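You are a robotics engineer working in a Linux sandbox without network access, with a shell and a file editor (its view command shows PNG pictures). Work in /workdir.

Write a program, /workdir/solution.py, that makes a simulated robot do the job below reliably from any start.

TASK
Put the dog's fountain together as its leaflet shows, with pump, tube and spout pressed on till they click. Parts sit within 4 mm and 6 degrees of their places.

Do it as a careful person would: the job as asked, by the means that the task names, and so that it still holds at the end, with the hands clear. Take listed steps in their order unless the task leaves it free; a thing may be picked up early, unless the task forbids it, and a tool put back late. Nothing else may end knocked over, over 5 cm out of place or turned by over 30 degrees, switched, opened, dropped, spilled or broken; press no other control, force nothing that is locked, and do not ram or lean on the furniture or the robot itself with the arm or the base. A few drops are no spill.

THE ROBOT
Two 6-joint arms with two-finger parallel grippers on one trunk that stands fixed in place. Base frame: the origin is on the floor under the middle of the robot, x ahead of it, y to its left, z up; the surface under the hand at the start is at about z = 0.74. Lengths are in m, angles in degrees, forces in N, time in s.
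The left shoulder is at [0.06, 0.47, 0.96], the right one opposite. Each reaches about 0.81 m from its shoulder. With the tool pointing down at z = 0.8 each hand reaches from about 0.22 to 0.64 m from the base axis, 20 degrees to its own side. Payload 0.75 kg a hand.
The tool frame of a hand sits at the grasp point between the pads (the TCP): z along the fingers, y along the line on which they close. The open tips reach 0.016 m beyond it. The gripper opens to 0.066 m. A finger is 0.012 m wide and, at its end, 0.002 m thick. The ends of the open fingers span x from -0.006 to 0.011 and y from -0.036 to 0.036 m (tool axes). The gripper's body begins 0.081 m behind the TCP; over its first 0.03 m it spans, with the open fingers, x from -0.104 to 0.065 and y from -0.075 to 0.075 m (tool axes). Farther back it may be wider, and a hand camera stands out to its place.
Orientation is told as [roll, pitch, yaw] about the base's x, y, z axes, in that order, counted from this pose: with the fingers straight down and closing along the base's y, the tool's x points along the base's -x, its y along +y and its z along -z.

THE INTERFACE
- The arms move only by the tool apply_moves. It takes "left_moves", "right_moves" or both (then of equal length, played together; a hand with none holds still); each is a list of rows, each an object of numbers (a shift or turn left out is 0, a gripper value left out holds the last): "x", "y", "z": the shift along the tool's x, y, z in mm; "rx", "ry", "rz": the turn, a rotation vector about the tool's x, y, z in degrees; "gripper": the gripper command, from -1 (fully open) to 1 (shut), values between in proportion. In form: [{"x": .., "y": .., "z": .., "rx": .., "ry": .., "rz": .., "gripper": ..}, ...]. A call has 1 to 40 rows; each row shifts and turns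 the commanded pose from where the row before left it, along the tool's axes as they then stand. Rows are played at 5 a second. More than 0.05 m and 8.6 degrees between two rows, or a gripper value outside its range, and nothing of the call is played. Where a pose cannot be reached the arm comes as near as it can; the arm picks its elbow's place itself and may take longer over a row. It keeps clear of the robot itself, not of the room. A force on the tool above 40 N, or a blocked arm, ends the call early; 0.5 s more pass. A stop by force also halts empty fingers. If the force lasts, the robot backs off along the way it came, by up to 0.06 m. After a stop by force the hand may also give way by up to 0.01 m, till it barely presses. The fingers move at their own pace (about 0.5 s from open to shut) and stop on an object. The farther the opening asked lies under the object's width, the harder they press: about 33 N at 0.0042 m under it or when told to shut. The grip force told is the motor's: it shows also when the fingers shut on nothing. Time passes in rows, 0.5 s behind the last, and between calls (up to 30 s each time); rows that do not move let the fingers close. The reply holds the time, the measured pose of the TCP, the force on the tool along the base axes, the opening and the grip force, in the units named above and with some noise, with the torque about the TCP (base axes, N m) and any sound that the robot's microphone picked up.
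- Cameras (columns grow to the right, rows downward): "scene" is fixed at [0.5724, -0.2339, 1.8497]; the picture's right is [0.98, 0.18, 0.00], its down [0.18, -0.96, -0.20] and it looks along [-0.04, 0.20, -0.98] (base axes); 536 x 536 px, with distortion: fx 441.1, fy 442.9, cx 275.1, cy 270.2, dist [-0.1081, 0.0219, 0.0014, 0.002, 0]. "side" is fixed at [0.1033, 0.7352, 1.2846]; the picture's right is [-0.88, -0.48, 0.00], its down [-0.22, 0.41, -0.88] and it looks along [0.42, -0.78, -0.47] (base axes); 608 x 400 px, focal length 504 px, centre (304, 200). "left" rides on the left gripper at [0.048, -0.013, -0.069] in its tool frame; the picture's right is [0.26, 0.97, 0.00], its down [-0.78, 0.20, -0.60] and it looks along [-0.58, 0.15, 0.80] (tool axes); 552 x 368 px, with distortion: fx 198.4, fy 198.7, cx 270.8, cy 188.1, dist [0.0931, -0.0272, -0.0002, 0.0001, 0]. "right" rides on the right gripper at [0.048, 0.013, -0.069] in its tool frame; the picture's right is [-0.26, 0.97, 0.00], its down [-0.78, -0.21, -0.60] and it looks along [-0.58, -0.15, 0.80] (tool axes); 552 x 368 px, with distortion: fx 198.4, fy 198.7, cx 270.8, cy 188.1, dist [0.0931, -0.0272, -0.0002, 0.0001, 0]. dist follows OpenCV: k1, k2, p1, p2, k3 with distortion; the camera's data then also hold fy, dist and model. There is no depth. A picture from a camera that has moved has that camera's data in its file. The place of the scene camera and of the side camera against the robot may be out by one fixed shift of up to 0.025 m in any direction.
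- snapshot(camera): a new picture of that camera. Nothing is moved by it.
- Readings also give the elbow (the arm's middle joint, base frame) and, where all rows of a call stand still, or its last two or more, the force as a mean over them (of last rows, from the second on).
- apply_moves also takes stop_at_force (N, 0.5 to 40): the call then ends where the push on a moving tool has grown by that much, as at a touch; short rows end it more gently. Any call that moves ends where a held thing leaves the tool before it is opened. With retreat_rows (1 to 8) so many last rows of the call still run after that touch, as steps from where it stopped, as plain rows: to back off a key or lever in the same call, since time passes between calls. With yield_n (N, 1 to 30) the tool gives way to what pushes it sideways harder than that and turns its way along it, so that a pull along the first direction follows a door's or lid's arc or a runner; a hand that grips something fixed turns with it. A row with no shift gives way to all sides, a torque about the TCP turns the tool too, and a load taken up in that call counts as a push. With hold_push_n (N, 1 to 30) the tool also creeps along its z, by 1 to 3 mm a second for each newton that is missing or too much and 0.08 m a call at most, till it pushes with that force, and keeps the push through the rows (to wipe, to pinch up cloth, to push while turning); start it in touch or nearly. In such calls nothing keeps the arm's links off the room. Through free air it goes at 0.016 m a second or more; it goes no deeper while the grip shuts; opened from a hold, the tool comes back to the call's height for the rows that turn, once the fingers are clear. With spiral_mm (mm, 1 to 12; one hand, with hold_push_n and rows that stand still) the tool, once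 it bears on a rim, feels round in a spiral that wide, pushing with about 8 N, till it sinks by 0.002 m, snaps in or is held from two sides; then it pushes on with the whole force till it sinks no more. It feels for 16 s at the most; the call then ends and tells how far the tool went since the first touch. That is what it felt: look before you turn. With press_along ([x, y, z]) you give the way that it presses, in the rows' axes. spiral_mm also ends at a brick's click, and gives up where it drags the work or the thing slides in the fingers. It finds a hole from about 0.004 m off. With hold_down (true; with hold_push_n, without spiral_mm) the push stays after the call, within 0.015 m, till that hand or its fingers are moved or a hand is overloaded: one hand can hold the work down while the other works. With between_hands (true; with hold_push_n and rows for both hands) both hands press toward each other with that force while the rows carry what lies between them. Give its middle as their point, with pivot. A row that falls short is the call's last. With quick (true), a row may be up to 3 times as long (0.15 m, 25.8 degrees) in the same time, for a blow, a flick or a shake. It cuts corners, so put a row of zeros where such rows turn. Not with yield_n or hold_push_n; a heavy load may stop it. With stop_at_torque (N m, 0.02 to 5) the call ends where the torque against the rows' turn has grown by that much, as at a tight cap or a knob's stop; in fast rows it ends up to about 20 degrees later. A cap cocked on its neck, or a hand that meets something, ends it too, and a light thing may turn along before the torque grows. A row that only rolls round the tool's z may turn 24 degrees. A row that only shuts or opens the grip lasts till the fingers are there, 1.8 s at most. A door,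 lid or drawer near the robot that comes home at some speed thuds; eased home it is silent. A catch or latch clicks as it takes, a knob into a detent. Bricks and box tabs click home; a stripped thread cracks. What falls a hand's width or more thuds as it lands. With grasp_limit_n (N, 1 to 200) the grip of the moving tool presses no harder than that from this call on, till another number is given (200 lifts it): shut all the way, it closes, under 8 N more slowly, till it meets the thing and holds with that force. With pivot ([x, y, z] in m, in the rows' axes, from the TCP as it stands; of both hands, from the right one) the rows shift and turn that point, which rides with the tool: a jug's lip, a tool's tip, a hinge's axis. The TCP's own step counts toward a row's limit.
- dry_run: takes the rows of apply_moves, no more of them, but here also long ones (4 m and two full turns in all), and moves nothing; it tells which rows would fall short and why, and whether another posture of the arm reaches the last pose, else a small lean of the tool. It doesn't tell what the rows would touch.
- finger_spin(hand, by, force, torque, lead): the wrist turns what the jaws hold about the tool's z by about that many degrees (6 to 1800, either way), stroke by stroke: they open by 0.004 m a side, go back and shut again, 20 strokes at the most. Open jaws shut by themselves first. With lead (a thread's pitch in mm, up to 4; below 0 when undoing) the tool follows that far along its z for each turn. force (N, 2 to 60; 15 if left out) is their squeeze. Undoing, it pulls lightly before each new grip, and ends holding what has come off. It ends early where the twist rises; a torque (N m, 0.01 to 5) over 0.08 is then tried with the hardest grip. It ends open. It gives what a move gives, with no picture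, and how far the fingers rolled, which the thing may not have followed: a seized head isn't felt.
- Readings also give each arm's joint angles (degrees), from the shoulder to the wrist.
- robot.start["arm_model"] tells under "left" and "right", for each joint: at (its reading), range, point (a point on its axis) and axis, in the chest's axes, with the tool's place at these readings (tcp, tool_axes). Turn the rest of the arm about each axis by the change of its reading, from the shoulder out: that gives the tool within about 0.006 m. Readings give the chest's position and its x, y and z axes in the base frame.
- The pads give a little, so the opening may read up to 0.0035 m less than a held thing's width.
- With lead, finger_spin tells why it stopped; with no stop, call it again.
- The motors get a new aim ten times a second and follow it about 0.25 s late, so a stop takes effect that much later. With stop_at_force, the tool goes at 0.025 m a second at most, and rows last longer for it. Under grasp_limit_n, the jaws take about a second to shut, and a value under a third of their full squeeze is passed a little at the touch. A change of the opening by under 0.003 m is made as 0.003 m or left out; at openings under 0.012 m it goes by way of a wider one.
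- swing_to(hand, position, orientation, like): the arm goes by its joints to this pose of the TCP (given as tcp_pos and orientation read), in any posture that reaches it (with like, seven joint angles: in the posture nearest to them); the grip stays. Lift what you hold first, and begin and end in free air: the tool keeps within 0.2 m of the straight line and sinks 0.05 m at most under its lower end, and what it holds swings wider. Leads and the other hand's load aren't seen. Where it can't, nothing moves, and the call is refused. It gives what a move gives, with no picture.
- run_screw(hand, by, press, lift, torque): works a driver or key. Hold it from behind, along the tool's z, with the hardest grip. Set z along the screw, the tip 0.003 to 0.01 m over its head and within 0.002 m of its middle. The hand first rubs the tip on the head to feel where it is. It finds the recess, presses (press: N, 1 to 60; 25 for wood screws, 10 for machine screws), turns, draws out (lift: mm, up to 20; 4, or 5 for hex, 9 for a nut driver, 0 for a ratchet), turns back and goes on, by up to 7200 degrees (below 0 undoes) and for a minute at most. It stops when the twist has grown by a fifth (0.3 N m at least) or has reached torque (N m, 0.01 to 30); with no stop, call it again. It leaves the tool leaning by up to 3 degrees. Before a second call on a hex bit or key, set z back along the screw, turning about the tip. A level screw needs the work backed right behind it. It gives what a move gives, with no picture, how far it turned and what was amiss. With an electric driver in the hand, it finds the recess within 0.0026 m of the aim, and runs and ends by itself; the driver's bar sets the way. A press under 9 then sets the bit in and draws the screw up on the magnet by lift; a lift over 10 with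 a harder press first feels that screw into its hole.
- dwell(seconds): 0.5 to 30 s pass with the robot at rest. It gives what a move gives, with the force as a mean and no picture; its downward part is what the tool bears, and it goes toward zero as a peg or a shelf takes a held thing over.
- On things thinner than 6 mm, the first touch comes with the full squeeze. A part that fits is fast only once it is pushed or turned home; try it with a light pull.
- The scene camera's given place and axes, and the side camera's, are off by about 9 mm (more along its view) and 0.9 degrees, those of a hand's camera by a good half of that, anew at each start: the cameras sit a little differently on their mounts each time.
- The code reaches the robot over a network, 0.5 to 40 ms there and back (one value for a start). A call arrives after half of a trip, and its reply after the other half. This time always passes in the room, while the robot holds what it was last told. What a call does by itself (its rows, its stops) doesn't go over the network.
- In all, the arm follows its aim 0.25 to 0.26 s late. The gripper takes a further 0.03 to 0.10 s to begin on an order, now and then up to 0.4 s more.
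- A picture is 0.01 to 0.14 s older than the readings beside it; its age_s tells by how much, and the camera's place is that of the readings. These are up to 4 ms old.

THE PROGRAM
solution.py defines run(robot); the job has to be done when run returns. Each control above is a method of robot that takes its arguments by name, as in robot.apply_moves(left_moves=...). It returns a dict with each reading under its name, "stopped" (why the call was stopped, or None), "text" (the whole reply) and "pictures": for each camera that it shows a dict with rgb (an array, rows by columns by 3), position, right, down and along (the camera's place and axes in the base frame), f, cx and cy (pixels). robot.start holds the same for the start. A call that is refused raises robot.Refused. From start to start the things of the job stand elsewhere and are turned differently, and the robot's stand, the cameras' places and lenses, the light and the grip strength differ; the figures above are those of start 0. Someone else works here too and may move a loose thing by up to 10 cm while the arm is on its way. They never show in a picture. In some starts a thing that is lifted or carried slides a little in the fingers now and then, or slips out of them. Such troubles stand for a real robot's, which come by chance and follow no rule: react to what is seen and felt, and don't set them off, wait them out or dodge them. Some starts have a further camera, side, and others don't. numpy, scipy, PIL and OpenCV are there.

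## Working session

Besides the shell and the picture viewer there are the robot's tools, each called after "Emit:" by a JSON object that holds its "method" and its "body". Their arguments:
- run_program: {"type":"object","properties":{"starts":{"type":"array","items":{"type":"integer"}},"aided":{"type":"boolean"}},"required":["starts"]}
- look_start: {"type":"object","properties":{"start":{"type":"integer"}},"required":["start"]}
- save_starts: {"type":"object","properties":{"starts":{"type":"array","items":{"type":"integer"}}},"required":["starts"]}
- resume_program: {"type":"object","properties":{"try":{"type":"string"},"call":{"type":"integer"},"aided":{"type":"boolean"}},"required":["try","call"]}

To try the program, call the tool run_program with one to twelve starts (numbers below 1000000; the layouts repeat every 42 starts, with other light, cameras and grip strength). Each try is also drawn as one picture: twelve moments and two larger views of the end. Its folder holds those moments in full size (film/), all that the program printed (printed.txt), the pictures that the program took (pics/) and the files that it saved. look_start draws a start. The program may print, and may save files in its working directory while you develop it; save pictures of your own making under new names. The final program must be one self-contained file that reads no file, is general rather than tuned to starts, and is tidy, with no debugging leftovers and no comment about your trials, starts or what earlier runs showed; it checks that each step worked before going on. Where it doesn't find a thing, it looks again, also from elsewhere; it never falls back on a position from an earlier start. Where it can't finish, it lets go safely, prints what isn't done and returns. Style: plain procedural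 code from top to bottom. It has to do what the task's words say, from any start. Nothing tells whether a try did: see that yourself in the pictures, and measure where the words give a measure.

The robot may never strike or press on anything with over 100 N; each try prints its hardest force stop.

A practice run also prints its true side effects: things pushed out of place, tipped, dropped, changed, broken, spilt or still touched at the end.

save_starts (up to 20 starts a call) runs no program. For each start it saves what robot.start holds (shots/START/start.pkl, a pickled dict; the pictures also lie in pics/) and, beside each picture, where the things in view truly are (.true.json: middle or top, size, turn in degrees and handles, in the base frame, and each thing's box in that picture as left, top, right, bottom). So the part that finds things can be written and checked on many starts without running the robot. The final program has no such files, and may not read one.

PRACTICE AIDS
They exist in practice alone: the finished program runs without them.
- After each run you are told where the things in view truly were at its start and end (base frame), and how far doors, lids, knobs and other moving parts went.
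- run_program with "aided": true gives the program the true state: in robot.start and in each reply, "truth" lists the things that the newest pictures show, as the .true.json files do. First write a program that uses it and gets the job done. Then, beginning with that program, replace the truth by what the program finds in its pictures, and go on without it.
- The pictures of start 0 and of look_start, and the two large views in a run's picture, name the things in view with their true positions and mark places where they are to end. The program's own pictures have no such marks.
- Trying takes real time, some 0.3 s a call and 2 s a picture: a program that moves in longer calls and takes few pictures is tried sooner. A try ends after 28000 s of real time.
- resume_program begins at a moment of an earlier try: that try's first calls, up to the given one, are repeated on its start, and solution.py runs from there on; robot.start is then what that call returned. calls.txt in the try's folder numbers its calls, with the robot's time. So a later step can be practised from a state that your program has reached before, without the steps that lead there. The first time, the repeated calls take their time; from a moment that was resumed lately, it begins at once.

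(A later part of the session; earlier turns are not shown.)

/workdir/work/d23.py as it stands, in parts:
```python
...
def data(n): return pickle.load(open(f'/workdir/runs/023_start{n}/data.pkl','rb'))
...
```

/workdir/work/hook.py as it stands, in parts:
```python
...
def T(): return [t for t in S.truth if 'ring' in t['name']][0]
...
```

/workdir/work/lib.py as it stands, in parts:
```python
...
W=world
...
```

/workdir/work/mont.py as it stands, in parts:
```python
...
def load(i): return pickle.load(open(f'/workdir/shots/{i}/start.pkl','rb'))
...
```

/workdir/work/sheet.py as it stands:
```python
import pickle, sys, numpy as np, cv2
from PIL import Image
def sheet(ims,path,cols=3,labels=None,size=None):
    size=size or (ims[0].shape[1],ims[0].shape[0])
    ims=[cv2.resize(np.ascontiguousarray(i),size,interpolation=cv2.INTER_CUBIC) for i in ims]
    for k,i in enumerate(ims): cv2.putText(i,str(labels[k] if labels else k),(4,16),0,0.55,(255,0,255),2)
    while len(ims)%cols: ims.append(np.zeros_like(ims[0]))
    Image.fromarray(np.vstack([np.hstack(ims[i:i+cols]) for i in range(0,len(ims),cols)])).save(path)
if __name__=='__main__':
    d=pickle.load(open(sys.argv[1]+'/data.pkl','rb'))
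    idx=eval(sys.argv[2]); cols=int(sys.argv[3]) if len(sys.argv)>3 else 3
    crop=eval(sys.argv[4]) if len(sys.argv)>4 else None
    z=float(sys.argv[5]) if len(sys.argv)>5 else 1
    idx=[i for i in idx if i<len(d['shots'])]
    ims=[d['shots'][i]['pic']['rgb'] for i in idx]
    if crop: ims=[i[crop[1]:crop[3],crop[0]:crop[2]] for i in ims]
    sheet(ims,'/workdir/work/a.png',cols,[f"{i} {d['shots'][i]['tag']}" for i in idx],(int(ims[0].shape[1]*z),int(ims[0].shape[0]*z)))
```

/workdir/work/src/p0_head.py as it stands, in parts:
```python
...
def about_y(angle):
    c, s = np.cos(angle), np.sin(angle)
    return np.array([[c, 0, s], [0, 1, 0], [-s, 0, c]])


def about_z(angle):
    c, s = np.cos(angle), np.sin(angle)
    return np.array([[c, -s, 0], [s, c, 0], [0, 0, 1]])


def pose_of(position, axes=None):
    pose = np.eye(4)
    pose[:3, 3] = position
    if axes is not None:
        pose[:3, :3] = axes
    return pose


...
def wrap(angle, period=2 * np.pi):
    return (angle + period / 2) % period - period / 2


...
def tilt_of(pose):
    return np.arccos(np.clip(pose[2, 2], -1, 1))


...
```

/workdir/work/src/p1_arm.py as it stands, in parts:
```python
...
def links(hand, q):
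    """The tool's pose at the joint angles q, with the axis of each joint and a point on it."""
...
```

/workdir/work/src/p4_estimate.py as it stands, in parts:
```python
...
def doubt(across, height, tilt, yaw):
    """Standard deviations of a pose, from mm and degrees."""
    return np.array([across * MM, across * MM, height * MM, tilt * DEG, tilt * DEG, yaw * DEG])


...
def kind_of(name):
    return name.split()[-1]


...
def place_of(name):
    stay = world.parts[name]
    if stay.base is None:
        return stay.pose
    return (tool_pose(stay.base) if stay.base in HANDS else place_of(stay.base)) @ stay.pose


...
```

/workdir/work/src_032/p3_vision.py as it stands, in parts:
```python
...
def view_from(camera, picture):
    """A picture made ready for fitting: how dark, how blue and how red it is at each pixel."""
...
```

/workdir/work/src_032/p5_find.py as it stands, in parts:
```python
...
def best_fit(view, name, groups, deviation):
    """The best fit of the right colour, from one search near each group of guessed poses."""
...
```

View /workdir/work/a.png

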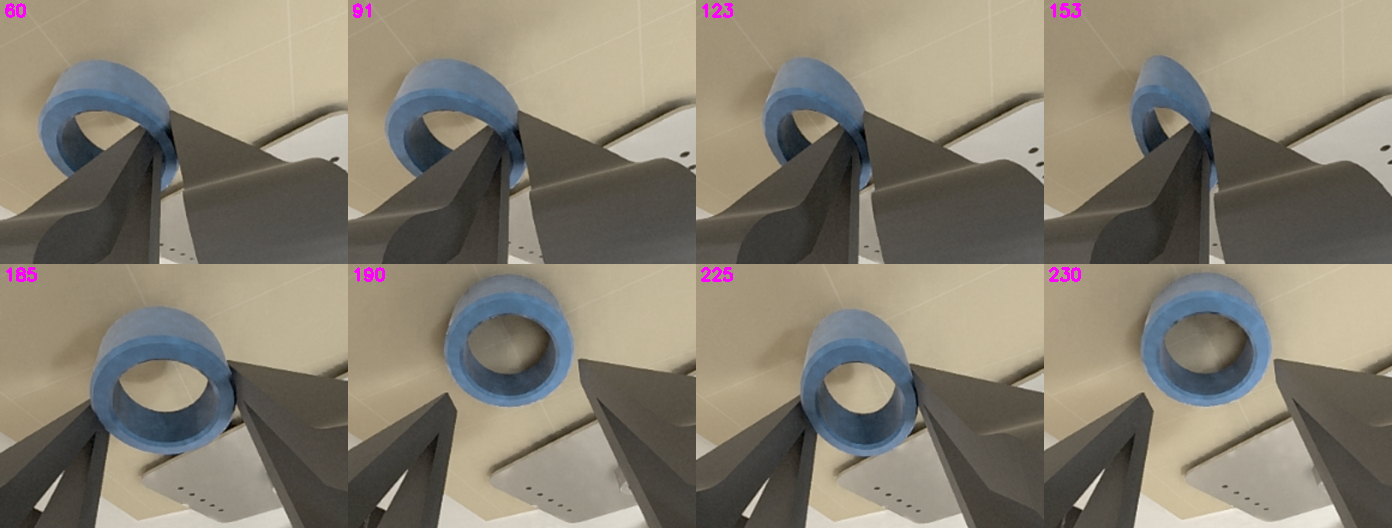

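```bash
cd /workdir/work; python3 - <<'E'
from lib import *
rows=[]
for f in sorted(glob.glob('../runs/0[23]*/data.pkl')):
    if int(f.split('/')[2][:3])<28: continue
    last=None
    for i,d in enumerate(pickle.load(open(f,'rb'))):
        if not d['truth']: continue
        R=[t for t in d['truth'] if 'ring' in t['name']]; P=[t for t in d['truth'] if 'pump' in t['name']]
        if R and P and d['cam']!='scene':
            off=(np.array(R[0]['centre'])-P[0]['centre'])*1000
            if np.hypot(*off[:2])<30 and off[2]<17 and R[0]['tilt']>8:
                k=(R[0]['tilt'],round(np.hypot(*off[:2]),1),round(R[0]['centre'][2]*1000-750))
                if k!=last: rows.append(k+(f.split('/')[2][:3]+'_'+f.split('start')[1].split('/')[0],i))
                last=k
print(sorted(rows))
E
cat src/p3_vision.py src/p4_estimate.py
```

```text
[(11, np.float64(1.4), 32, '028_11', 32), (12, np.float64(1.0), 33, '028_11', 28), (12, np.float64(1.4), 34, '033_6', 23), (13, np.float64(1.4), 33, '033_22', 34), (14, np.float64(1.4), 33, '033_22', 32), (14, np.float64(1.4), 34, '033_22', 30), (14, np.float64(2.2), 34, '028_8', 33), (14, np.float64(2.2), 34, '033_2', 27), (15, np.float64(1.4), 34, '028_8', 29), (15, np.float64(2.2), 34, '033_22', 28), (16, np.float64(2.0), 35, '033_7', 46), (16, np.float64(2.2), 35, '030_3', 33), (16, np.float64(2.2), 35, '033_18', 39), (16, np.float64(2.2), 36, '031_0', 28), (16, np.float64(3.0), 35, '033_7', 40), (17, np.float64(2.0), 36, '033_7', 22), (17, np.float64(2.2), 36, '033_18', 37), (19, np.float64(3.0), 37, '032_15', 25), (20, np.float64(2.8), 36, '032_15', 23), (21, np.float64(3.0), 36, '033_17', 30), (21, np.float64(3.2), 36, '033_17', 32), (21, np.float64(4.0), 36, '033_17', 44), (22, np.float64(4.0), 36, '033_17', 34), (22, np.float64(4.0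), 36, '033_17', 40), (22, np.float64(4.0), 36, '033_17', 48), (22, np.float64(4.1), 36, '033_17', 36), (23, np.float64(3.6), 37, '033_18', 35), (29, np.float64(5.8), 37, '029_1', 37), (29, np.float64(6.1), 36, '028_5', 28), (30, np.float64(6.3), 36, '028_5', 27), (35, np.float64(8.1), 36, '033_18', 33), (36, np.float64(8.6), 36, '030_3', 40), (37, np.float64(9.5), 36, '029_1', 40), (39, np.float64(11.2), 36, '029_1', 39), (43, np.float64(14.1), 35, '032_6', 23), (45, np.float64(14.9), 35, '029_1', 38), (48, np.float64(16.3), 36, '033_18', 52), (49, np.float64(17.0), 36, '033_18', 46), (53, np.float64(20.2), 35, '028_1', 26), (54, np.float64(19.3), 35, '029_5', 34), (54, np.float64(19.4), 35, '029_5', 31), (54, np.float64(19.7), 35, '029_5', 35), (54, np.float64(20.2), 35, '030_3', 44), (54, np.float64(20.4), 35, '029_5', 30), (54, np.float64(22.6), 35, '028_3', 28), (54, np.float64(22.8), 35, '028_1', 27), (162, np.float64(2.2), 37, '032_6', 48), (166, np.float64(1.4), 35, '032_6', 53), (180, np.float64(1.0), 22, '032_6', 55), (180, np.float64(1.0), 22, '032_6', 80), (180, np.float64(1.4), 22, '032_6', 77)]
# ---------------------------------------------------------------- fitting shapes to pictures

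SCATTER = np.random.default_rng(0).normal(size=(4000, 6)).clip(-3, 3) * 1.2


def project(view, points):
    """Pixels of points in the camera's frame."""
    k1, k2, p1, p2, k3 = view.distortion
    depth = np.maximum(points[..., 2], 1e-3)
    x, y = points[..., 0] / depth, points[..., 1] / depth
    r2 = np.minimum(x * x + y * y, 3.0)
    scale = 1 + r2 * (k1 + r2 * (k2 + r2 * k3))
    return np.stack([x * scale + 2 * p1 * x * y + p2 * (r2 + 2 * x * x),
                     y * scale + 2 * p2 * x * y + p1 * (r2 + 2 * y * y)], axis=-1) * view.focal + view.centre


def pixel_indices(view, pixels):
    rows, columns = view.covered.shape
    return (np.clip(pixels[..., 1] + 0.5, 0, rows - 1).astype(int), np.clip(pixels[..., 0] + 0.5, 0, columns - 1).astype(int))


def view_from(camera, picture):
    """A picture made ready for fitting: how dark, how blue and how red it is at each pixel."""
    rgb = cv2.GaussianBlur(picture["rgb"].astype(np.float32), (0, 0), 0.6)
    grey = rgb.mean(2)
    level = cv2.GaussianBlur(grey, (0, 0), 3) + 70
    tones = np.dstack([-grey, (rgb[..., 2] - rgb[..., :2].mean(2)) * 1.3, (rgb[..., 0] - rgb[..., 1]) * 0.7])
    tones[..., 1:] *= (level / (grey + 70))[..., None]
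    axes = squared(np.array([picture["right"], picture["down"], picture["along"]]).T)
    view = SimpleNamespace(camera=camera, rgb=rgb, tones=tones, level=level, given=pose_of(picture["position"], axes),
                           focal=np.array([picture["f"], picture.get("fy", picture["f"])]),
                           centre=np.array([picture["cx"], picture["cy"]]), distortion=picture.get("dist", np.zeros(5)),
                           grain=np.median(np.abs(tones[:, 2:] - tones[:, :-2]), axis=(0, 1)),
                           white=np.percentile(rgb[::3, ::3], 92, axis=(0, 1)), slopes={}, q=None)
    if camera in HANDS:
        view.q, view.width = world.arms[camera].q.copy(), world.arms[camera].width
    cover(view, 3)
    return view


def cover(view, margin):
    """Mark the picture's border and the pixels that the hand's own fingers take up."""
    covered = np.zeros(view.level.shape, np.uint8)
    if view.camera in HANDS and margin:
        for corners in apply(inverse(mount(view.camera)), finger_corners(view.width)):
            for first, last in zip(corners[:-2], corners[1:]):
                pixels = project(view, np.linspace(first, last, 4).reshape(-1, 3)).clip(-3000, 3000)
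                cv2.fillConvexPoly(covered, cv2.convexHull(np.round(pixels).astype(np.int32)), 1)
        covered = cv2.dilate(covered, np.ones((2 * margin + 1, 2 * margin + 1), np.uint8))
    view.covered = np.pad(covered[3:-3, 3:-3], 3, constant_values=1) > 0


def trace(view, edges, pose):
    """Pixels and normals of edge samples, and how far each moves along its normal for a step of the pose."""
    points = apply(pose, edges[:, 0])
    pixels = project(view, points)
    rates = (project(view, points[:, None] + 1e-5 * pose[:3, :3].T) - pixels[:, None]) / 1e-5
    along, side = np.einsum("nki,nij->knj", edges[:, 1:3], rates)
    normals = unit(along[:, ::-1] * [1, -1])
    normals *= np.where(np.sum(normals * side, axis=1) < 0, -1, 1)[:, None]
    shifts = np.einsum("nij,nj->ni", rates, normals)
    return pixels, normals, np.hstack([shifts, np.cross(edges[:, 0], shifts)])


def strength(changes, tones):
    """How much a change of the tones across an edge looks as it should."""
    return np.where(tones.any(-1), -np.sum(changes * tones, axis=-1), np.linalg.norm(changes, axis=-1))


def nearest_edges(view, pixels, normals, tones, reach):
    """Offset along each normal to the best edge within reach, and how clear that edge is (0 to 1)."""
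    offsets = np.arange(-reach - 1.5, reach + 1.6, 0.5)
    lines = pixels[:, None] + offsets[:, None] * normals[:, None]
    sideways = 1.3 * normals[:, None, ::-1] * [1, -1]
    values = sum(cv2.remap(view.tones, (lines + side * sideways).astype(np.float32), None, cv2.INTER_LINEAR,
                           borderMode=cv2.BORDER_REPLICATE) for side in (-1, 0, 1)) / 3
    power, offsets = strength(values[:, 4:] - values[:, :-4], tones[:, None]), offsets[2:-2]
    peaks = np.zeros(power.shape, bool)
    peaks[:, 1:-1] = (power[:, 1:-1] >= power[:, 2:]) & (power[:, 1:-1] > power[:, :-2])
    best = np.clip(np.argmax(peaks * power * np.exp(-(offsets / reach) ** 2), axis=1), 1, len(offsets) - 2)
    each = np.arange(len(best))
    before, top, after = power[each, best - 1], power[each, best], power[each, best + 1]
    offset = offsets[best] + 0.25 * np.clip((before - after) / np.minimum(before - 2 * top + after, -1e-6), -1, 1)
    faint = 1.5 * strength(-view.grain * np.where(tones.any(1)[:, None], tones, 1), tones)
    faint = faint + 0.015 * view.level[pixel_indices(view, pixels)]
    free = ~view.covered[pixel_indices(view, pixels + offset[:, None] * normals)]
    return offset, peaks[each, best] * free * np.clip(top / faint - 0.8, 0, 1)


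def search(view, edges, pose, spread, keep):
    """Try many steps of a pose, scattered by their covariance. Returns the best few and their coarseness in pixels."""
    edges = edges[::len(edges) // 130 + 1]
    pixels, normals, rates = trace(view, edges, pose)
    doubt = np.sqrt(np.mean(np.sum(rates @ spread * rates, axis=1)))
    blur = 1 if doubt < 9 else 2 if doubt < 18 else 4
    if blur not in view.slopes:
        smooth = cv2.GaussianBlur(view.tones, (0, 0), blur)
        view.slopes[blur] = np.stack(np.gradient(smooth, axis=(1, 0)), axis=-1) * (blur / view.level * ~view.covered)[..., None, None]
    steps = SCATTER[:int(np.clip(60 * (doubt / blur) ** 2, 60, len(SCATTER)))] @ np.linalg.cholesky(spread).T
    steps[0] = 0
    points = edges[:, 0] + steps[:, None, :3] + np.cross(steps[:, None, 3:], edges[:, 0])
    slopes = view.slopes[blur][pixel_indices(view, project(view, apply(pose, points)))]
    across = strength(np.einsum("cntk,nk->cnt", slopes, normals), edges[:, 3])
    along = np.abs(strength(np.einsum("cntk,nk->cnt", slopes, normals[:, ::-1] * [1, -1]), edges[:, 3]))
    scores = np.mean((np.maximum(across, 0) - 0.5 * along) / (np.abs(across) + along + 0.025), axis=1)
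    found = []
    for _ in range(keep):
        best = np.argmax(scores)
        found.append((scores[best], pose @ pose_from(steps[best])))
        scores[np.mean(np.abs((steps - steps[best]) @ rates.T), axis=1) < 1.5 * blur] = -1
    return [item for item in found if item[0] > max(0, 0.6 * found[0][0])], blur


def refine(view, edges, pose, guess, spread, blur):
    """Draw a pose onto the edges in the picture. Returns it with the share and the number of the samples
    that match, and with the information that the edges hold about it."""
    prior = np.linalg.inv(spread)
    leeway = max(1, 0.7 * MM * view.focal[0] / np.linalg.norm(pose[:3, 3]))   # what the shape's own errors make in pixels
    for reach in [reach * leeway for reach in (10, 7, 5, 3.5, 2.5, 2, 2) if reach <= 2 + 2 * blur]:
        pixels, normals, rates = trace(view, edges, pose)
        offsets, clear = nearest_edges(view, pixels, normals, edges[:, 3], reach)
        drift, step = step_from(inverse(guess) @ pose), np.zeros(6)
        for scale in (0.6, 0.4, 0.3, 0.3):
            weights = clear / (1 + ((offsets - rates @ step) / (scale * reach)) ** 2) ** 2
            weights /= leeway ** 2
            information = rates.T * weights @ rates
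            step = np.linalg.solve(information + prior, rates.T @ (weights * offsets) - prior @ drift)
        pose = pose @ pose_from(step)
    matched = np.sum(clear * np.exp(-((offsets - rates @ step) / leeway) ** 2))
    shown = np.sum(~view.covered[pixel_indices(view, pixels)])
    return SimpleNamespace(pose=pose, guess=guess, share=matched / (shown + 4), matched=matched, information=information)


def match(view, edges_at, guesses, spread, keep=3):
    """The best fit near any of the guessed poses in the camera's frame, or None if too little would show."""
    starts, fits = [], []
    for guess in guesses:
        edges = edges_at(guess)
        if np.sum(~view.covered[pixel_indices(view, project(view, apply(guess, edges[:, 0])))]) >= 12:
            found, blur = search(view, edges, guess, spread, 3)
            starts += [(score, pose, guess, edges, blur) for score, pose in found]
    for _, pose, guess, edges, blur in sorted(starts, key=lambda start: -start[0])[:keep]:
        fit = refine(view, edges, pose, guess, 4 * spread, blur)
        if gap_between(fit.pose, guess)[0] > 4 * MM and len(edges := edges_at(fit.pose)) >= 12:
            fit = refine(view, edges, fit.pose, guess, 4 * spread, 1)
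        fits.append(fit)
    return max(fits, key=lambda fit: fit.share * fit.matched ** 0.3, default=None)
# ---------------------------------------------------------------- what is where
#
# A stay is a thing at rest in one place: in the room, on the basin or in a hand. A sighting is its pose
# in one picture. All sightings together give the stays' poses and the errors of arms and cameras.

BOARD_TOP = 0.750
ARM_DOUBT = np.r_[np.array([1.2, 0.6, 0.6, 3, 3, 3]) * DEG,   # joints
                  np.array([7, 7, 3]) * MM,                   # shoulder's place
                  [4.5 * MM] * 3, [0.4 * DEG] * 3]            # camera on its mount
SCENE_DOUBT = np.r_[[18 * MM] * 3, [1.0 * DEG] * 3]
FIRST_DOUBT = np.r_[ARM_DOUBT, ARM_DOUBT, SCENE_DOUBT]
CAMERA_COLUMNS = {"left": np.arange(15), "right": np.arange(15, 30), "scene": np.arange(30, 36)}


def doubt(across, height, tilt, yaw):
    """Standard deviations of a pose, from mm and degrees."""
    return np.array([across * MM, across * MM, height * MM, tilt * DEG, tilt * DEG, yaw * DEG])


def mount(hand):
    """The hand's camera in the tool's frame."""
    return world.arms[hand].mount @ pose_from(world.arms[hand].error[9:])


def camera_pose(view):
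    if view.camera in HANDS:
        return tool_pose(view.camera, view.q) @ mount(view.camera)
    return view.given @ pose_from(world.scene_error)


def kind_of(name):
    return name.split()[-1]


def new_stay(name, pose, deviation, base=None):
    """From now on the thing is taken to be here; the pose is given in the frame of its base.

    The deviations are along the thing's own axes; in a hand they are those of the point between the
    fingertips: across the jaws, along them and upward."""
    frame = np.eye(6)
    if base in HANDS:
        up = unit(tool_pose(base)[2, :3] * [1, 0, 1])
        frame = adjoint(inverse(pose_of(PINCH, np.array([np.cross([0, 1, 0], up), [0, 1, 0], up]).T)) @ pose)
    stay = SimpleNamespace(name=name, kind=kind_of(name), pose=pose, guess=pose, base=base, seen=False,
                           weight=frame.T @ np.diag(deviation ** -2) @ frame, columns=len(world.spread) + np.arange(6))
    world.stays.append(stay)
    world.parts[name] = stay
    world.spread = block_diag(world.spread, np.linalg.inv(stay.weight))
    return stay


def place_of(name):
    stay = world.parts[name]
    if stay.base is None:
        return stay.pose
    return (tool_pose(stay.base) if stay.base in HANDS else place_of(stay.base)) @ stay.pose


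def predict(view, stay, carrier):
    """A stay's pose in a camera's frame, and its rates of change with the unknowns in the given columns."""
    hand, columns = view.camera, [CAMERA_COLUMNS[view.camera]]
    if hand in HANDS and (stay is None or stay.base == hand):
        pose = inverse(mount(hand)) @ (np.eye(4) if stay is None else stay.pose)
        rates = [np.zeros((6, 9)), -adjoint(inverse(pose))]
    else:
        place = stay.pose if carrier is None else carrier.pose @ stay.pose
        pose, rates = inverse(camera_pose(view)) @ place, []
        if hand in HANDS:
            moves = np.hstack([jacobian(hand, view.q, np.zeros(3)), np.eye(6, 3)])
            rates.append(-adjoint(inverse(place)) @ moves)
        rates.append(-adjoint(inverse(pose)))
    if stay is not None:
        rates.append(np.eye(6))
        columns.append(stay.columns)
    if carrier is not None:
        rates.append(adjoint(inverse(stay.pose)))
        columns.append(carrier.columns)
    return pose, np.hstack(rates), np.concatenate(columns)


def carrier_of(stay):
    return world.parts.get(stay.base)


def record(view, stay, fit):
    """Keep a sighting, trusted no further than the shapes and the arm's model deserve."""
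    size = SHAPES[stay.kind].half.min() if stay else 0.03
    ray = inverse(fit.pose)[:3, 3]
    noise = np.diag(np.r_[[0.3 * MM if view.camera in HANDS else 1.5 * MM] * 3, [0.1 * DEG + 0.3 * MM / size] * 3] ** 2)
    noise[:3, :3] += np.outer(ray, ray) * ((0.3 * MM + 0.2 * np.linalg.norm(ray) / view.focal[0]) / size) ** 2
    information = np.linalg.solve(np.eye(6) + fit.information @ noise, fit.information)
    world.sightings.append(SimpleNamespace(view=SimpleNamespace(camera=view.camera, q=view.q, given=view.given), stay=stay,
                                           carrier=stay and carrier_of(stay), pose=fit.pose, information=information))


def solve(rounds=3):
    """Least squares over all sightings; one that disagrees with the rest counts for less."""
    for _ in range(rounds):
        errors = [world.arms[hand].error for hand in HANDS] + [world.scene_error]
        normal = block_diag(np.diag(FIRST_DOUBT ** -2), *[stay.weight for stay in world.stays])
        pull = -normal @ np.concatenate(errors + [step_from(inverse(stay.guess) @ stay.pose) for stay in world.stays])
        for sighting in world.sightings:
            pose, rates, columns = predict(sighting.view, sighting.stay, sighting.carrier)
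            miss = step_from(inverse(pose) @ sighting.pose)
            fresh = not hasattr(sighting, "trust")
            sighting.trust = 1 if fresh else 1 / (1 + miss @ sighting.information @ miss / 20)
            weighted = sighting.trust * rates.T @ sighting.information
            normal[np.ix_(columns, columns)] += weighted @ rates
            pull[columns] += weighted @ miss
        step = np.linalg.solve(normal, pull)
        for error, columns in zip(errors, CAMERA_COLUMNS.values()):
            error += step[columns]
        for stay in world.stays:
            stay.pose = stay.pose @ pose_from(step[stay.columns])
    world.spread = np.linalg.inv(normal)


def shown_edges(view, name, pose):
    """The edges of a thing at this pose in the camera's frame that no other thing hides."""
    eye = inverse(pose)[:3, 3]
    edges = edges_of(kind_of(name), eye)
    if name == "ring" and name in world.parts and (stay := world.parts[name]).base in HANDS:
        # Nipped by the jaws, the ring is an oval.
        across = stay.pose[1, :3]
        edges[:, 0] -= np.outer(edges[:, 0] @ across, across) * max(0, 1 - world.arms[stay.base].width / 0.0568)
    edges = edges[apply(pose, edges[:, 0])[:, 2] > 0.015]
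    for other, stay in world.parts.items():
        if other not in (name, "board", "peg"):
            frame = inverse(place_of(other)) @ (place_of(name) if {name, other} <= {"basin", *world.done} else camera_pose(view) @ pose)
            edges = edges[~blocked(stay.kind, apply(frame, edges[:, 0]), apply(frame, eye), 0.5 * MM)]
    return edges


def sight(view, name, slack=doubt(0.7, 0.7, 0.4, 0.4)):
    """Look for a thing near where it should be; returns the fit if it is there."""
    stay = world.parts[name]
    guess, rates, columns = predict(view, stay, carrier_of(stay))
    spread = rates @ world.spread[np.ix_(columns, columns)] @ rates.T
    if SHAPES[stay.kind].round:
        spread[5] = spread[:, 5] = 0
    fit = match(view, lambda pose: shown_edges(view, name, pose), [guess], spread + np.diag(slack ** 2))
    if fit:
        miss = step_from(inverse(guess) @ fit.pose)
        fit.surprise = miss @ np.linalg.solve(np.eye(6) + fit.information @ (spread + np.diag(doubt(0.7, 1, 1, 0.5) ** 2)), fit.information) @ miss
    return fit if fit and fit.share > 0.45 else None


def sight_fingers(view):
    """The fingers show where the camera sits on the hand."""
    guess, rates, columns = predict(view, None, None)
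    spread = rates @ world.spread[np.ix_(columns, columns)] @ rates.T + np.diag(doubt(0.3, 0.3, 0.2, 0.2) ** 2)
    cover(view, 0)
    fit = match(view, lambda pose: finger_edges(view.width), [guess], spread)
    if fit and fit.share > 0.5:
        record(view, None, fit)
        solve()
    view.slopes.clear()
    cover(view, 3)
    return fit


def start_knowledge(start):
    world.arms = {hand: SimpleNamespace(error=np.zeros(15), trim=np.zeros((2, 6)), forward=np.ones(6, bool), adrift=True)
                  for hand in HANDS}
    world.scene_error, world.overview, world.sweeps, world.clicks, world.done = np.zeros(6), None, 0, 0, []
    world.parts, world.stays, world.sightings, world.refuted, world.shunned = {}, [], [], [], []
    world.spread = np.diag(FIRST_DOUBT ** 2)
    take_readings(start)
    for hand, arm in world.arms.items():
        picture = start["pictures"][hand]
        axes = squared(np.array([picture["right"], picture["down"], picture["along"]]).T)
        arm.command, arm.mount = arm.q, inverse(tool_pose(hand)) @ pose_of(picture["position"], axes)
```

```bash
cd /workdir/work; cat src/p5_find.py
```

```text
# ---------------------------------------------------------------- finding things

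PARTS = ("basin", "tray", "plate", "ring", "cap", "first filter", "second filter", "pump", "tube")
GROUND = np.stack(np.meshgrid(np.arange(0.17, 0.72, 0.002), np.arange(-0.76, 0.66, 0.002), indexing="ij"), axis=-1)
# What stands out from above: its tone, its radius and its height.
SPOTS = {"basin": [(BLUE, 0.03, 0.07)], "tray": [(DARK, 0.009, 0.02)], "plate": [(DARK, 0.009, 0.02)],
         "filter": [(DARK, 0.026, 0.012)], "pump": [(DARK, 0.02, 0.02)], "ring": [(BLUE, 0.03, 0.015)],
         "cap": [(BLUE, 0.02, 0.018)], "tube": [(DARK, 0.005, 0.075), (BLUE, 0.01, 0.05)]}
# The least and the most brightness and blueness of each part, against the white in the picture.
COLOURS = {"basin": (0.15, 1.1, -0.03, 0.6), "tray": (0.4, 2, -0.2, 0.2), "plate": (0.3, 2, -0.2, 0.2),
           "filter": (0.05, 0.42, -0.15, 0.2), "pump": (0.1, 0.6, -0.15, 0.2), "ring": (0.15, 0.7, 0.22, 0.9),
           "cap": (0.3, 1.1, 0.25, 0.9), "tube": (0.38, 2, -0.22, 0.15), "board": (0, 9, -1, 1)}
# The tilts, in degrees, at which a round part may come to lie; and how high the large things' floors are.
FALLEN = {"tube": (90, 55), "pump": (90, 145), "cap": (53, 180), "ring": (20, 50, 90), "filter": (15, 50, 90)}
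FLOORS = {"board": 0, "basin": 0.006, "tray": 0.0044, "plate": 0.01}


def top_view(view, height):
    """The tones as seen from straight above at this height, and where the picture has any."""
    points = apply(inverse(camera_pose(view)), np.dstack([GROUND, np.zeros(GROUND.shape[:2]) + height]))
    pixels = project(view, points)
    shown = ~view.covered[pixel_indices(view, pixels)] & (np.linalg.norm(points[..., :2], axis=-1) < 1.5 * points[..., 2])
    return cv2.remap(view.tones, pixels.astype(np.float32), None, cv2.INTER_LINEAR, borderMode=cv2.BORDER_REPLICATE), shown


def floor_under(name, points):
    """The height on which this part would come to lie at each of the points."""
    if name in world.done or name == "basin":
        return np.full(points.shape[:-1], place_of(name)[2, 3] if name in world.done else BOARD_TOP)
    floor = np.full(points.shape[:-1], BOARD_TOP - 0.01 * SHAPES[kind_of(name)].round)
    for other, height in FLOORS.items():
        if other != name and other in world.parts and world.parts[other].base not in HANDS:
            if other == "basin" and name in FLOORS:
                height = FITTINGS[name].seats[0][2, 3]
            inside = beyond_footprint(other, place_of(other), points) < 0
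            floor[inside] = np.maximum(floor[inside], place_of(other)[2, 3] + height)
    return floor


def right_colour(view, kind, pose):
    where = pixel_indices(view, project(view, apply(pose, SHAPES[kind].flesh)))
    if view.covered[where].all():
        return True
    red, green, blue = np.median(view.rgb[where][~view.covered[where]], axis=0) / view.white
    darkest, brightest, least, most = COLOURS[kind]
    return darkest < (red + green + blue) / 3 < brightest and least < (blue - red) / (blue + red + 1e-6) < most


def best_fit(view, name, groups, deviation):
    """The best fit of the right colour, from one search near each group of guessed poses."""
    camera = inverse(camera_pose(view))
    fits = [match(view, lambda pose: shown_edges(view, name, pose), [camera @ guess for guess in group], np.diag(deviation ** 2))
            for group in groups]
    return max((fit for fit in fits if fit and fit.matched > (20 if view.camera in HANDS else 0) and right_colour(view, kind_of(name), fit.pose)),
               key=lambda fit: fit.share * fit.matched ** 0.1, default=None)


def resting(kind, pose):
    """What to expect of a loose part that is seen at this pose: its pose and the doubt about it."""
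    if kind == "board" or tilt_of(pose) < 10 * DEG and abs(floor_under(kind, pose[None, :2, 3])[0] - BOARD_TOP) < MM:
        return pose_of([pose[0, 3], pose[1, 3], BOARD_TOP], about_z(yaw_of(pose))), doubt(50, 0.3, 0.2, 20)
    return pose, doubt(50, 7, 12, 20)


def adopt(view, name, fit):
    """Take a fit for the thing's new place. A fitted part takes the basin along, turned as little as may be."""
    pose = camera_pose(view) @ fit.pose
    if name in ("basin", *world.done) and name in world.parts:
        flip = pose_of(0, about_z(np.pi * (gap_between(pose, place_of(name))[1] > np.pi / 2)))
        moved = pose @ flip @ inverse(place_of(name)) @ place_of("basin")
        new_stay("basin", resting("basin", moved)[0], doubt(6, 0.3, 0.2, 3))
    else:
        record(view, new_stay(name, *resting(kind_of(name), pose)), fit)
        solve()


def find_board(view):
    tones, shown = top_view(view, BOARD_TOP)
    bright = shown & (tones[..., 0] < 0.55 * np.percentile(tones[shown][:, 0], 20))
    yellow = np.clip(128 + 200 * tones[..., 1] / np.minimum(tones[..., 0], -1), 108, 255).astype(np.uint8)
    limit = cv2.threshold(yellow[bright], 0, 255, cv2.THRESH_OTSU)[0]
    beige = cv2.morphologyEx((bright & (yellow > limit)).astype(np.uint8), cv2.MORPH_OPEN, np.ones((5, 5), np.uint8))
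    cover_of_board = cv2.boxFilter(beige.astype(np.float32), -1, (430, 165), borderType=cv2.BORDER_CONSTANT)
    x, y = GROUND[np.unravel_index(np.argmax(cover_of_board), beige.shape)]
    groups = [[pose_of([x, y + shift, BOARD_TOP], about_z(yaw * DEG)) for yaw in (-4, 0, 4)] for shift in (-0.04, 0, 0.04)]
    fit = best_fit(view, "board", groups, doubt(15, 12, 0.1, 2))
    if fit and fit.share > 0.2:
        adopt(view, "board", fit)
        return fit


def rim_contrast(channel):
    """How much bluer it is just inside than just outside of the basin's outline, in the best of all turns."""
    patch = GROUND[:151, :151] - GROUND[75, 75]
    outlines = [beyond_footprint("basin", pose_of(0, about_z(yaw * DEG)), patch) for yaw in range(0, 180, 8)]
    return np.max([cv2.filter2D(channel, -1, -np.sign(outline) * (np.abs(outline) < 0.012)) for outline in outlines], axis=0)


def blob_contrast(channel, radius):
    """How much a round patch stands out from all sides; an edge counts for little."""
    along_x, along_y = np.gradient(cv2.GaussianBlur(channel, (0, 0), 0.7 * radius / 0.002))
    (xx, xy), yy = np.gradient(along_x), np.gradient(along_y, axis=1)
    return -(xx + yy) - 0.7 * np.hypot(xx - yy, 2 * xy)


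def peaks_of(contrast, allowed, radius, count):
    """The places of the highest peaks, on or near the board."""
    peaks = contrast >= cv2.dilate(contrast, np.ones((int(radius / 0.002) + 5,) * 2, np.uint8))
    peaks &= allowed & (beyond_footprint("board", place_of("board"), GROUND) < 0.08)
    return list(GROUND[peaks][np.argsort(-contrast[peaks])[:count]])


def spots(view, name):
    """Places where something stands out as this part would. From far off, all other parts' places are left out;
    from near by, only the small ones'."""
    free = np.ones(GROUND.shape[:2], bool)
    for other, stay in world.parts.items():
        solid = stay.kind == kind_of(name) or stay.base is None and (view.camera == "scene" or other not in FLOORS)
        if solid and other not in (name, "board", "peg", "basin" * (name in world.done)) and tilt_of(stay.pose) < 30 * DEG:
            free &= beyond_footprint(stay.kind, place_of(other), GROUND) > 4 * MM
    for kind, place in world.refuted:
        if kind == kind_of(name):
            free &= np.linalg.norm(GROUND - place[:2], axis=-1) > 0.02
    for tone, radius, height in SPOTS[kind_of(name)]:
        tones, shown = top_view(view, floor_under(name, GROUND) + height)
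        channel = tones @ tone.astype(np.float32)
        contrast = rim_contrast(np.clip(channel, 0, 25) * shown) if name == "basin" else blob_contrast(channel, radius)
        yield from peaks_of(contrast, free & shown, radius, 3 if name == "basin" else 6)


def changed_places(view, earlier):
    """Where two pictures of the scene camera differ most."""
    (tones, shown), (before, _) = top_view(view, BOARD_TOP + 0.02), top_view(earlier, BOARD_TOP + 0.02)
    change = np.linalg.norm(cv2.GaussianBlur(tones - before, (0, 0), 1.5), axis=-1)
    return peaks_of(blob_contrast(np.minimum(change, 30), 0.03), shown, 0.05, 4)


def find(view, name, hints=()):
    """Search the whole picture for a part: upright, and from near by also fallen over."""
    kind, near = kind_of(name), view.camera in HANDS
    form, places = SHAPES[kind], np.array([*hints, *spots(view, name)]).reshape(-1, 2)
    points = np.c_[places, floor_under(name, places)]
    yaws = [0] if form.round else np.arange(0, 180, 12) * DEG
    groups = [[pose_of(point, about_z(yaw)) for yaw in yaws] for point in points]
    fit = best_fit(view, name, groups, doubt(8 if kind == "basin" else 6, 3, 0.5, 0.01 if form.round else 4))
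    if near and not (fit and fit.share > 0.75):
        if form.round:
            groups = [[lying(kind, point, tilt * DEG, heading) for heading in HEADINGS[::2]] for point in points for tilt in FALLEN[kind]]
        askew = best_fit(view, name, groups, doubt(6, 18 if kind == "tube" else 8, 6, 0.01 if form.round else 4))
        if askew and (not fit or askew.share > fit.share + 0.06):
            fit = askew
    if fit and fit.share > (0.55 if near else 0.45):
        adopt(view, name, fit)
        return fit
```

```bash
cd /workdir/work; python3 - <<'E'
from lib import *
for f in sorted(glob.glob('../runs/03*/data.pkl')):
    D=pickle.load(open(f,'rb')); prev=0
    for i,d in enumerate(D):
        if not d['truth'] or d['cam']=='scene' or 'q' not in d: continue
        R=[t for t in d['truth'] if 'ring' in t['name']]; P=[t for t in d['truth'] if 'pump' in t['name']]
        if R and P:
            off=(np.array(R[0]['centre'])-P[0]['centre'])*1000; z=R[0]['centre'][2]*1000-750
            if prev>45 and np.hypot(*off[:2])<30 and z<40:
                tool=links(d['cam'],d['q'][d['cam']])[0]; o=tool[:3,:3].T@np.r_[off[:2],0]
                ry=wrap(R[0]['yaw']-np.arctan2(tool[1,1],tool[0,1])/DEG,36)
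                print(f.split('/')[2],'tilt',R[0]['tilt'],'off tool',o[:2],'w %.1f'%(pw*1000),'lean %.0f'%(np.arccos(-tool[2,2])/DEG),'ringyaw %.0f'%ry)
            prev=z; pw=d['w'][d['cam']]
E
```

```text
030_start1 tilt 0 off tool [-0.7 -0.7] w 52.7 lean 9 ringyaw -5
030_start11 tilt 0 off tool [0. 0.] w 51.9 lean 2 ringyaw 3
030_start2 tilt 0 off tool [0. 0.] w 51.7 lean 5 ringyaw -13
030_start3 tilt 16 off tool [ 1.9 -0.8] w 51.7 lean 23 ringyaw 2
030_start3 tilt 36 off tool [-8.4 -1.6] w 51.7 lean 5 ringyaw 8
030_start5 tilt 0 off tool [-0.8  0.6] w 51.3 lean 5 ringyaw 10
031_start0 tilt 16 off tool [ 2.1 -0.6] w 47.9 lean 5 ringyaw 7
031_start3 tilt 0 off tool [0. 0.] w 47.0 lean 11 ringyaw 15
031_start4 tilt 0 off tool [0.8 0.7] w 49.0 lean 7 ringyaw -16
031_start8 tilt 0 off tool [-0. -1.] w 44.2 lean 17 ringyaw -15
032_start10 tilt 0 off tool [-0.4 -0.9] w 49.7 lean 5 ringyaw 14
032_start12 tilt 0 off tool [0. 0.] w 44.5 lean 13 ringyaw 10
032_start13 tilt 0 off tool [ 1.4 -0. ] w 49.2 lean 8 ringyaw 9
032_start14 tilt 0 off tool [-0.8 -0.6] w 49.8 lean 4 ringyaw 13
032_start15 tilt 20 off tool [ 0.6 -2.8] w 50.8 lean 9 ringyaw 13
032_start16 tilt 0 off tool [-0.7  0.7] w 51.0 lean 11 ringyaw 1
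032_start22 tilt 0 off tool [0. 0.] w 49.9 lean 4 ringyaw -4
032_start4 tilt 0 off tool [0. 0.] w 44.3 lean 8 ringyaw -14
032_start6 tilt 43 off tool [  4.  -13.6] w 44.0 lean 10 ringyaw -16
032_start6 tilt 162 off tool [ 2.2 -0.1] w 50.7 lean 11 ringyaw -10
032_start9 tilt 0 off tool [0.9 0.4] w 44.7 lean 12 ringyaw 8
033_start15 tilt 0 off tool [0.6 0.8] w 49.7 lean 10 ringyaw 13
033_start17 tilt 21 off tool [-2.2 -2. ] w 50.4 lean 10 ringyaw 14
033_start18 tilt 35 off tool [ 7.2 -3.7] w 41.6 lean 2 ringyaw 10
033_start18 tilt 49 off tool [16.5 -1.1] w 42.4 lean 14 ringyaw 7
033_start19 tilt 0 off tool [0.9 0.3] w 50.0 lean 7 ringyaw 13
033_start2 tilt 14 off tool [2.2 0.1] w 49.0 lean 5 ringyaw -4
033_start22 tilt 15 off tool [-2.2 -0.5] w 50.2 lean 4 ringyaw -7
033_start6 tilt 12 off tool [ 1.2 -0.7] w 46.2 lean 9 ringyaw 11
033_start7 tilt 17 off tool [-0.3  2. ] w 42.2 lean 8 ringyaw 16
```

```bash
cd /workdir/work; rm hook.py; export OMP_NUM_THREADS=1 OPENBLAS_NUM_THREADS=1; cat > twedge.py <<'E'
from lib import *
WEDGES = np.array([(0, 0, 16), (12, 1.3, 27), (17, 2.2, 29.5), (22, 3.7, 30), (29, 6, 30.5), (36, 8.6, 30), (45, 15, 29.5), (54, 20, 29)]) * [DEG, MM, MM]
def wedged(tilt, heading):
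    beside, above = (np.interp(tilt, WEDGES[:, 0], column) for column in WEDGES.T[1:])
    return place_of("pump") @ pose_of(0, about_z(heading)) @ pose_of([beside, 0, above], about_y(tilt)) @ pose_of([0, 0, -SHAPES["ring"].height / 2])
def load(d):
    h=d['cam']; W.arms={k:SimpleNamespace(q=np.zeros(6),width=d['w'][k],mount=d['mount'],error=np.zeros(15)) for k in HANDS}
    v=view_from(h,d['pic']); v.camera='scene'; v.given=d['eye']; W.scene_error=np.zeros(6); W.done=[]
    W.parts={n:SimpleNamespace(name=n,kind=kind_of(n),pose=p,base=None) for n,p in d['places'].items() if n in('basin','pump','board')}
    return v
if __name__=='__main__':
  for f in sorted(glob.glob('../runs/0[23]*/data.pkl')):
    if int(f.split('/')[2][:3])<29: continue
    D=pickle.load(open(f,'rb')); n0=0
    for i,d in enumerate(D):
        if not d['truth'] or d['cam']=='scene' or 'q' not in d or d.get('tag')!='ring' or 'pump' not in d['places']: continue
        R=[t for t in d['truth'] if 'ring' in t['name']]; P=[t for t in d['truth'] if 'pump' in t['name']]
        if R and P:
            off=(np.array(R[0]['centre'])-P[0]['centre'])*1000; z=R[0]['centre'][2]*1000-750
            if np.hypot(*off[:2])<30 and z<40 and d['w'][d['cam']]>.06 and n0<3:
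                n0+=1; v=load(d); t0=time.time(); res=[]
                for tilt in WEDGES[:,0]:
                    fit=best_fit(v,'ring',[[wedged(tilt,h) for h in (HEADINGS[::2] if tilt else [0])]],doubt(1,1.2,2,.01))
                    if fit:
                        p=v.given@fit.pose; res.append((fit.share*fit.matched**.1,fit.share,tilt/DEG,tilt_of(p)/DEG,np.arctan2(p[1,2],p[0,2])/DEG))
                res.sort(reverse=True); b=res[0] if res else [0]*5
                print(f.split('/')[2][:3]+'_'+f.split('start')[1].split('/')[0],i,'T',R[0]['tilt'],f'| {b[1]:.2f} hyp {b[2]:.0f} fit {b[3]:.0f}',f'dir err {wrap(b[4]-np.arctan2(off[1],off[0])/DEG,360):.0f}' if R[0]['tilt']>5 else '','| other',[(round(r[1],2),round(r[3])) for r in res[1:] if abs(r[3]-b[3])>7 or (b[3]>8 and abs(wrap(r[4]-b[4],360))>45)][:1])
E
python3 twedge.py 2>&1 | sed 's/np.float64//g'
```

```text
029_1 32 T 0 | 0.68 hyp 0 fit 3  | other [((0.4), 12)]
029_1 33 T 0 | 0.71 hyp 0 fit 3  | other [((0.44), 17)]
029_5 28 T 0 | 0.68 hyp 0 fit 4  | other [((0.41), 24)]
029_5 29 T 0 | 0.40 hyp 17 fit 16  | other [((0.33), 33)]
030_1 31 T 0 | 0.73 hyp 0 fit 3  | other [((0.38), 16)]
030_11 27 T 0 | 0.75 hyp 0 fit 2  | other [((0.45), 12)]
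030_2 27 T 0 | 0.75 hyp 0 fit 2  | other [((0.43), 15)]
030_3 33 T 16 | 0.79 hyp 12 fit 13 dir err -21 | other [((0.63), 20)]
030_3 35 T 16 | 0.79 hyp 17 fit 17 dir err -27 | other [((0.37), 29)]
030_3 36 T 16 | 0.83 hyp 17 fit 17 dir err -18 | other [((0.32), 32)]
030_5 27 T 0 | 0.79 hyp 0 fit 4  | other [((0.39), 17)]
031_0 28 T 16 | 0.82 hyp 12 fit 14 dir err -9 | other [((0.63), 23)]
031_0 30 T 0 | 0.75 hyp 0 fit 3  | other [((0.38), 14)]
031_3 32 T 0 | 0.77 hyp 0 fit 2  | other [((0.4), 14)]
031_4 34 T 0 | 0.73 hyp 0 fit 4  | other [((0.43), 40)]
031_8 32 T 0 | 0.69 hyp 0 fit 2  | other [((0.45), 15)]
032_10 30 T 0 | 0.80 hyp 0 fit 2  | other [((0.46), 10)]
032_12 27 T 0 | 0.80 hyp 0 fit 2  | other [((0.46), 13)]
032_13 33 T 0 | 0.78 hyp 0 fit 2  | other [((0.4), 14)]
032_14 25 T 0 | 0.76 hyp 0 fit 3  | other [((0.4), 40)]
032_15 23 T 20 | 0.81 hyp 12 fit 19 dir err 12 | other [((0.31), 6)]
032_15 25 T 19 | 0.79 hyp 22 fit 16 dir err 10 | other [((0.42), 30)]
032_15 27 T 0 | 0.79 hyp 0 fit 2  | other [((0.43), 11)]
032_16 27 T 0 | 0.79 hyp 0 fit 2  | other [((0.42), 13)]
032_22 41 T 0 | 0.72 hyp 0 fit 2  | other [((0.43), 11)]
032_4 34 T 0 | 0.73 hyp 0 fit 3  | other [((0.37), 38)]
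032_6 23 T 43 | 0.65 hyp 45 fit 42 dir err 1 | other [((0.46), 49)]
032_6 24 T 43 | 0.67 hyp 45 fit 44 dir err -1 | other [((0.49), 51)]
032_6 27 T 43 | 0.71 hyp 45 fit 44 dir err -1 | other [((0.21), 23)]
032_9 26 T 0 | 0.75 hyp 0 fit 3  | other [((0.39), 14)]
033_15 23 T 0 | 0.80 hyp 0 fit 2  | other [((0.43), 13)]
033_17 30 T 21 | 0.80 hyp 22 fit 19 dir err -4 | other [((0.48), 27)]
033_17 32 T 21 | 0.75 hyp 17 fit 19 dir err -15 | other [((0.39), 34)]
033_17 34 T 22 | 0.76 hyp 29 fit 21 dir err -4 | other [((0.5), 30)]
033_18 33 T 35 | 0.73 hyp 29 fit 33 dir err 4 | other [((0.54), 19)]
033_18 35 T 23 | 0.87 hyp 17 fit 19 dir err 11 | other [((0.65), 32)]
033_18 37 T 17 | 0.80 hyp 22 fit 22 dir err -5 | other [((0.75), 11)]
033_19 33 T 0 | 0.74 hyp 0 fit 3  | other [((0.42), 14)]
033_2 27 T 14 | 0.83 hyp 22 fit 20 dir err -32 | other [((0.82), 12)]
033_2 29 T 0 | 0.81 hyp 0 fit 2  | other [((0.46), 9)]
033_22 28 T 15 | 0.77 hyp 12 fit 13 dir err -1 | other [((0.54), 21)]
033_22 30 T 14 | 0.74 hyp 12 fit 13 dir err -19 | other [((0.5), 2)]
033_22 32 T 14 | 0.72 hyp 12 fit 13 dir err -12 | other [((0.54), 2)]
033_6 23 T 12 | 0.78 hyp 12 fit 13 dir err 3 | other [((0.43), 22)]
033_6 25 T 0 | 0.74 hyp 0 fit 2  | other [((0.43), 17)]
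033_7 22 T 17 | 0.81 hyp 12 fit 16 dir err 12 | other [((0.42), 3)]
033_7 24 T 0 | 0.71 hyp 0 fit 3  | other [((0.39), 18)]
```

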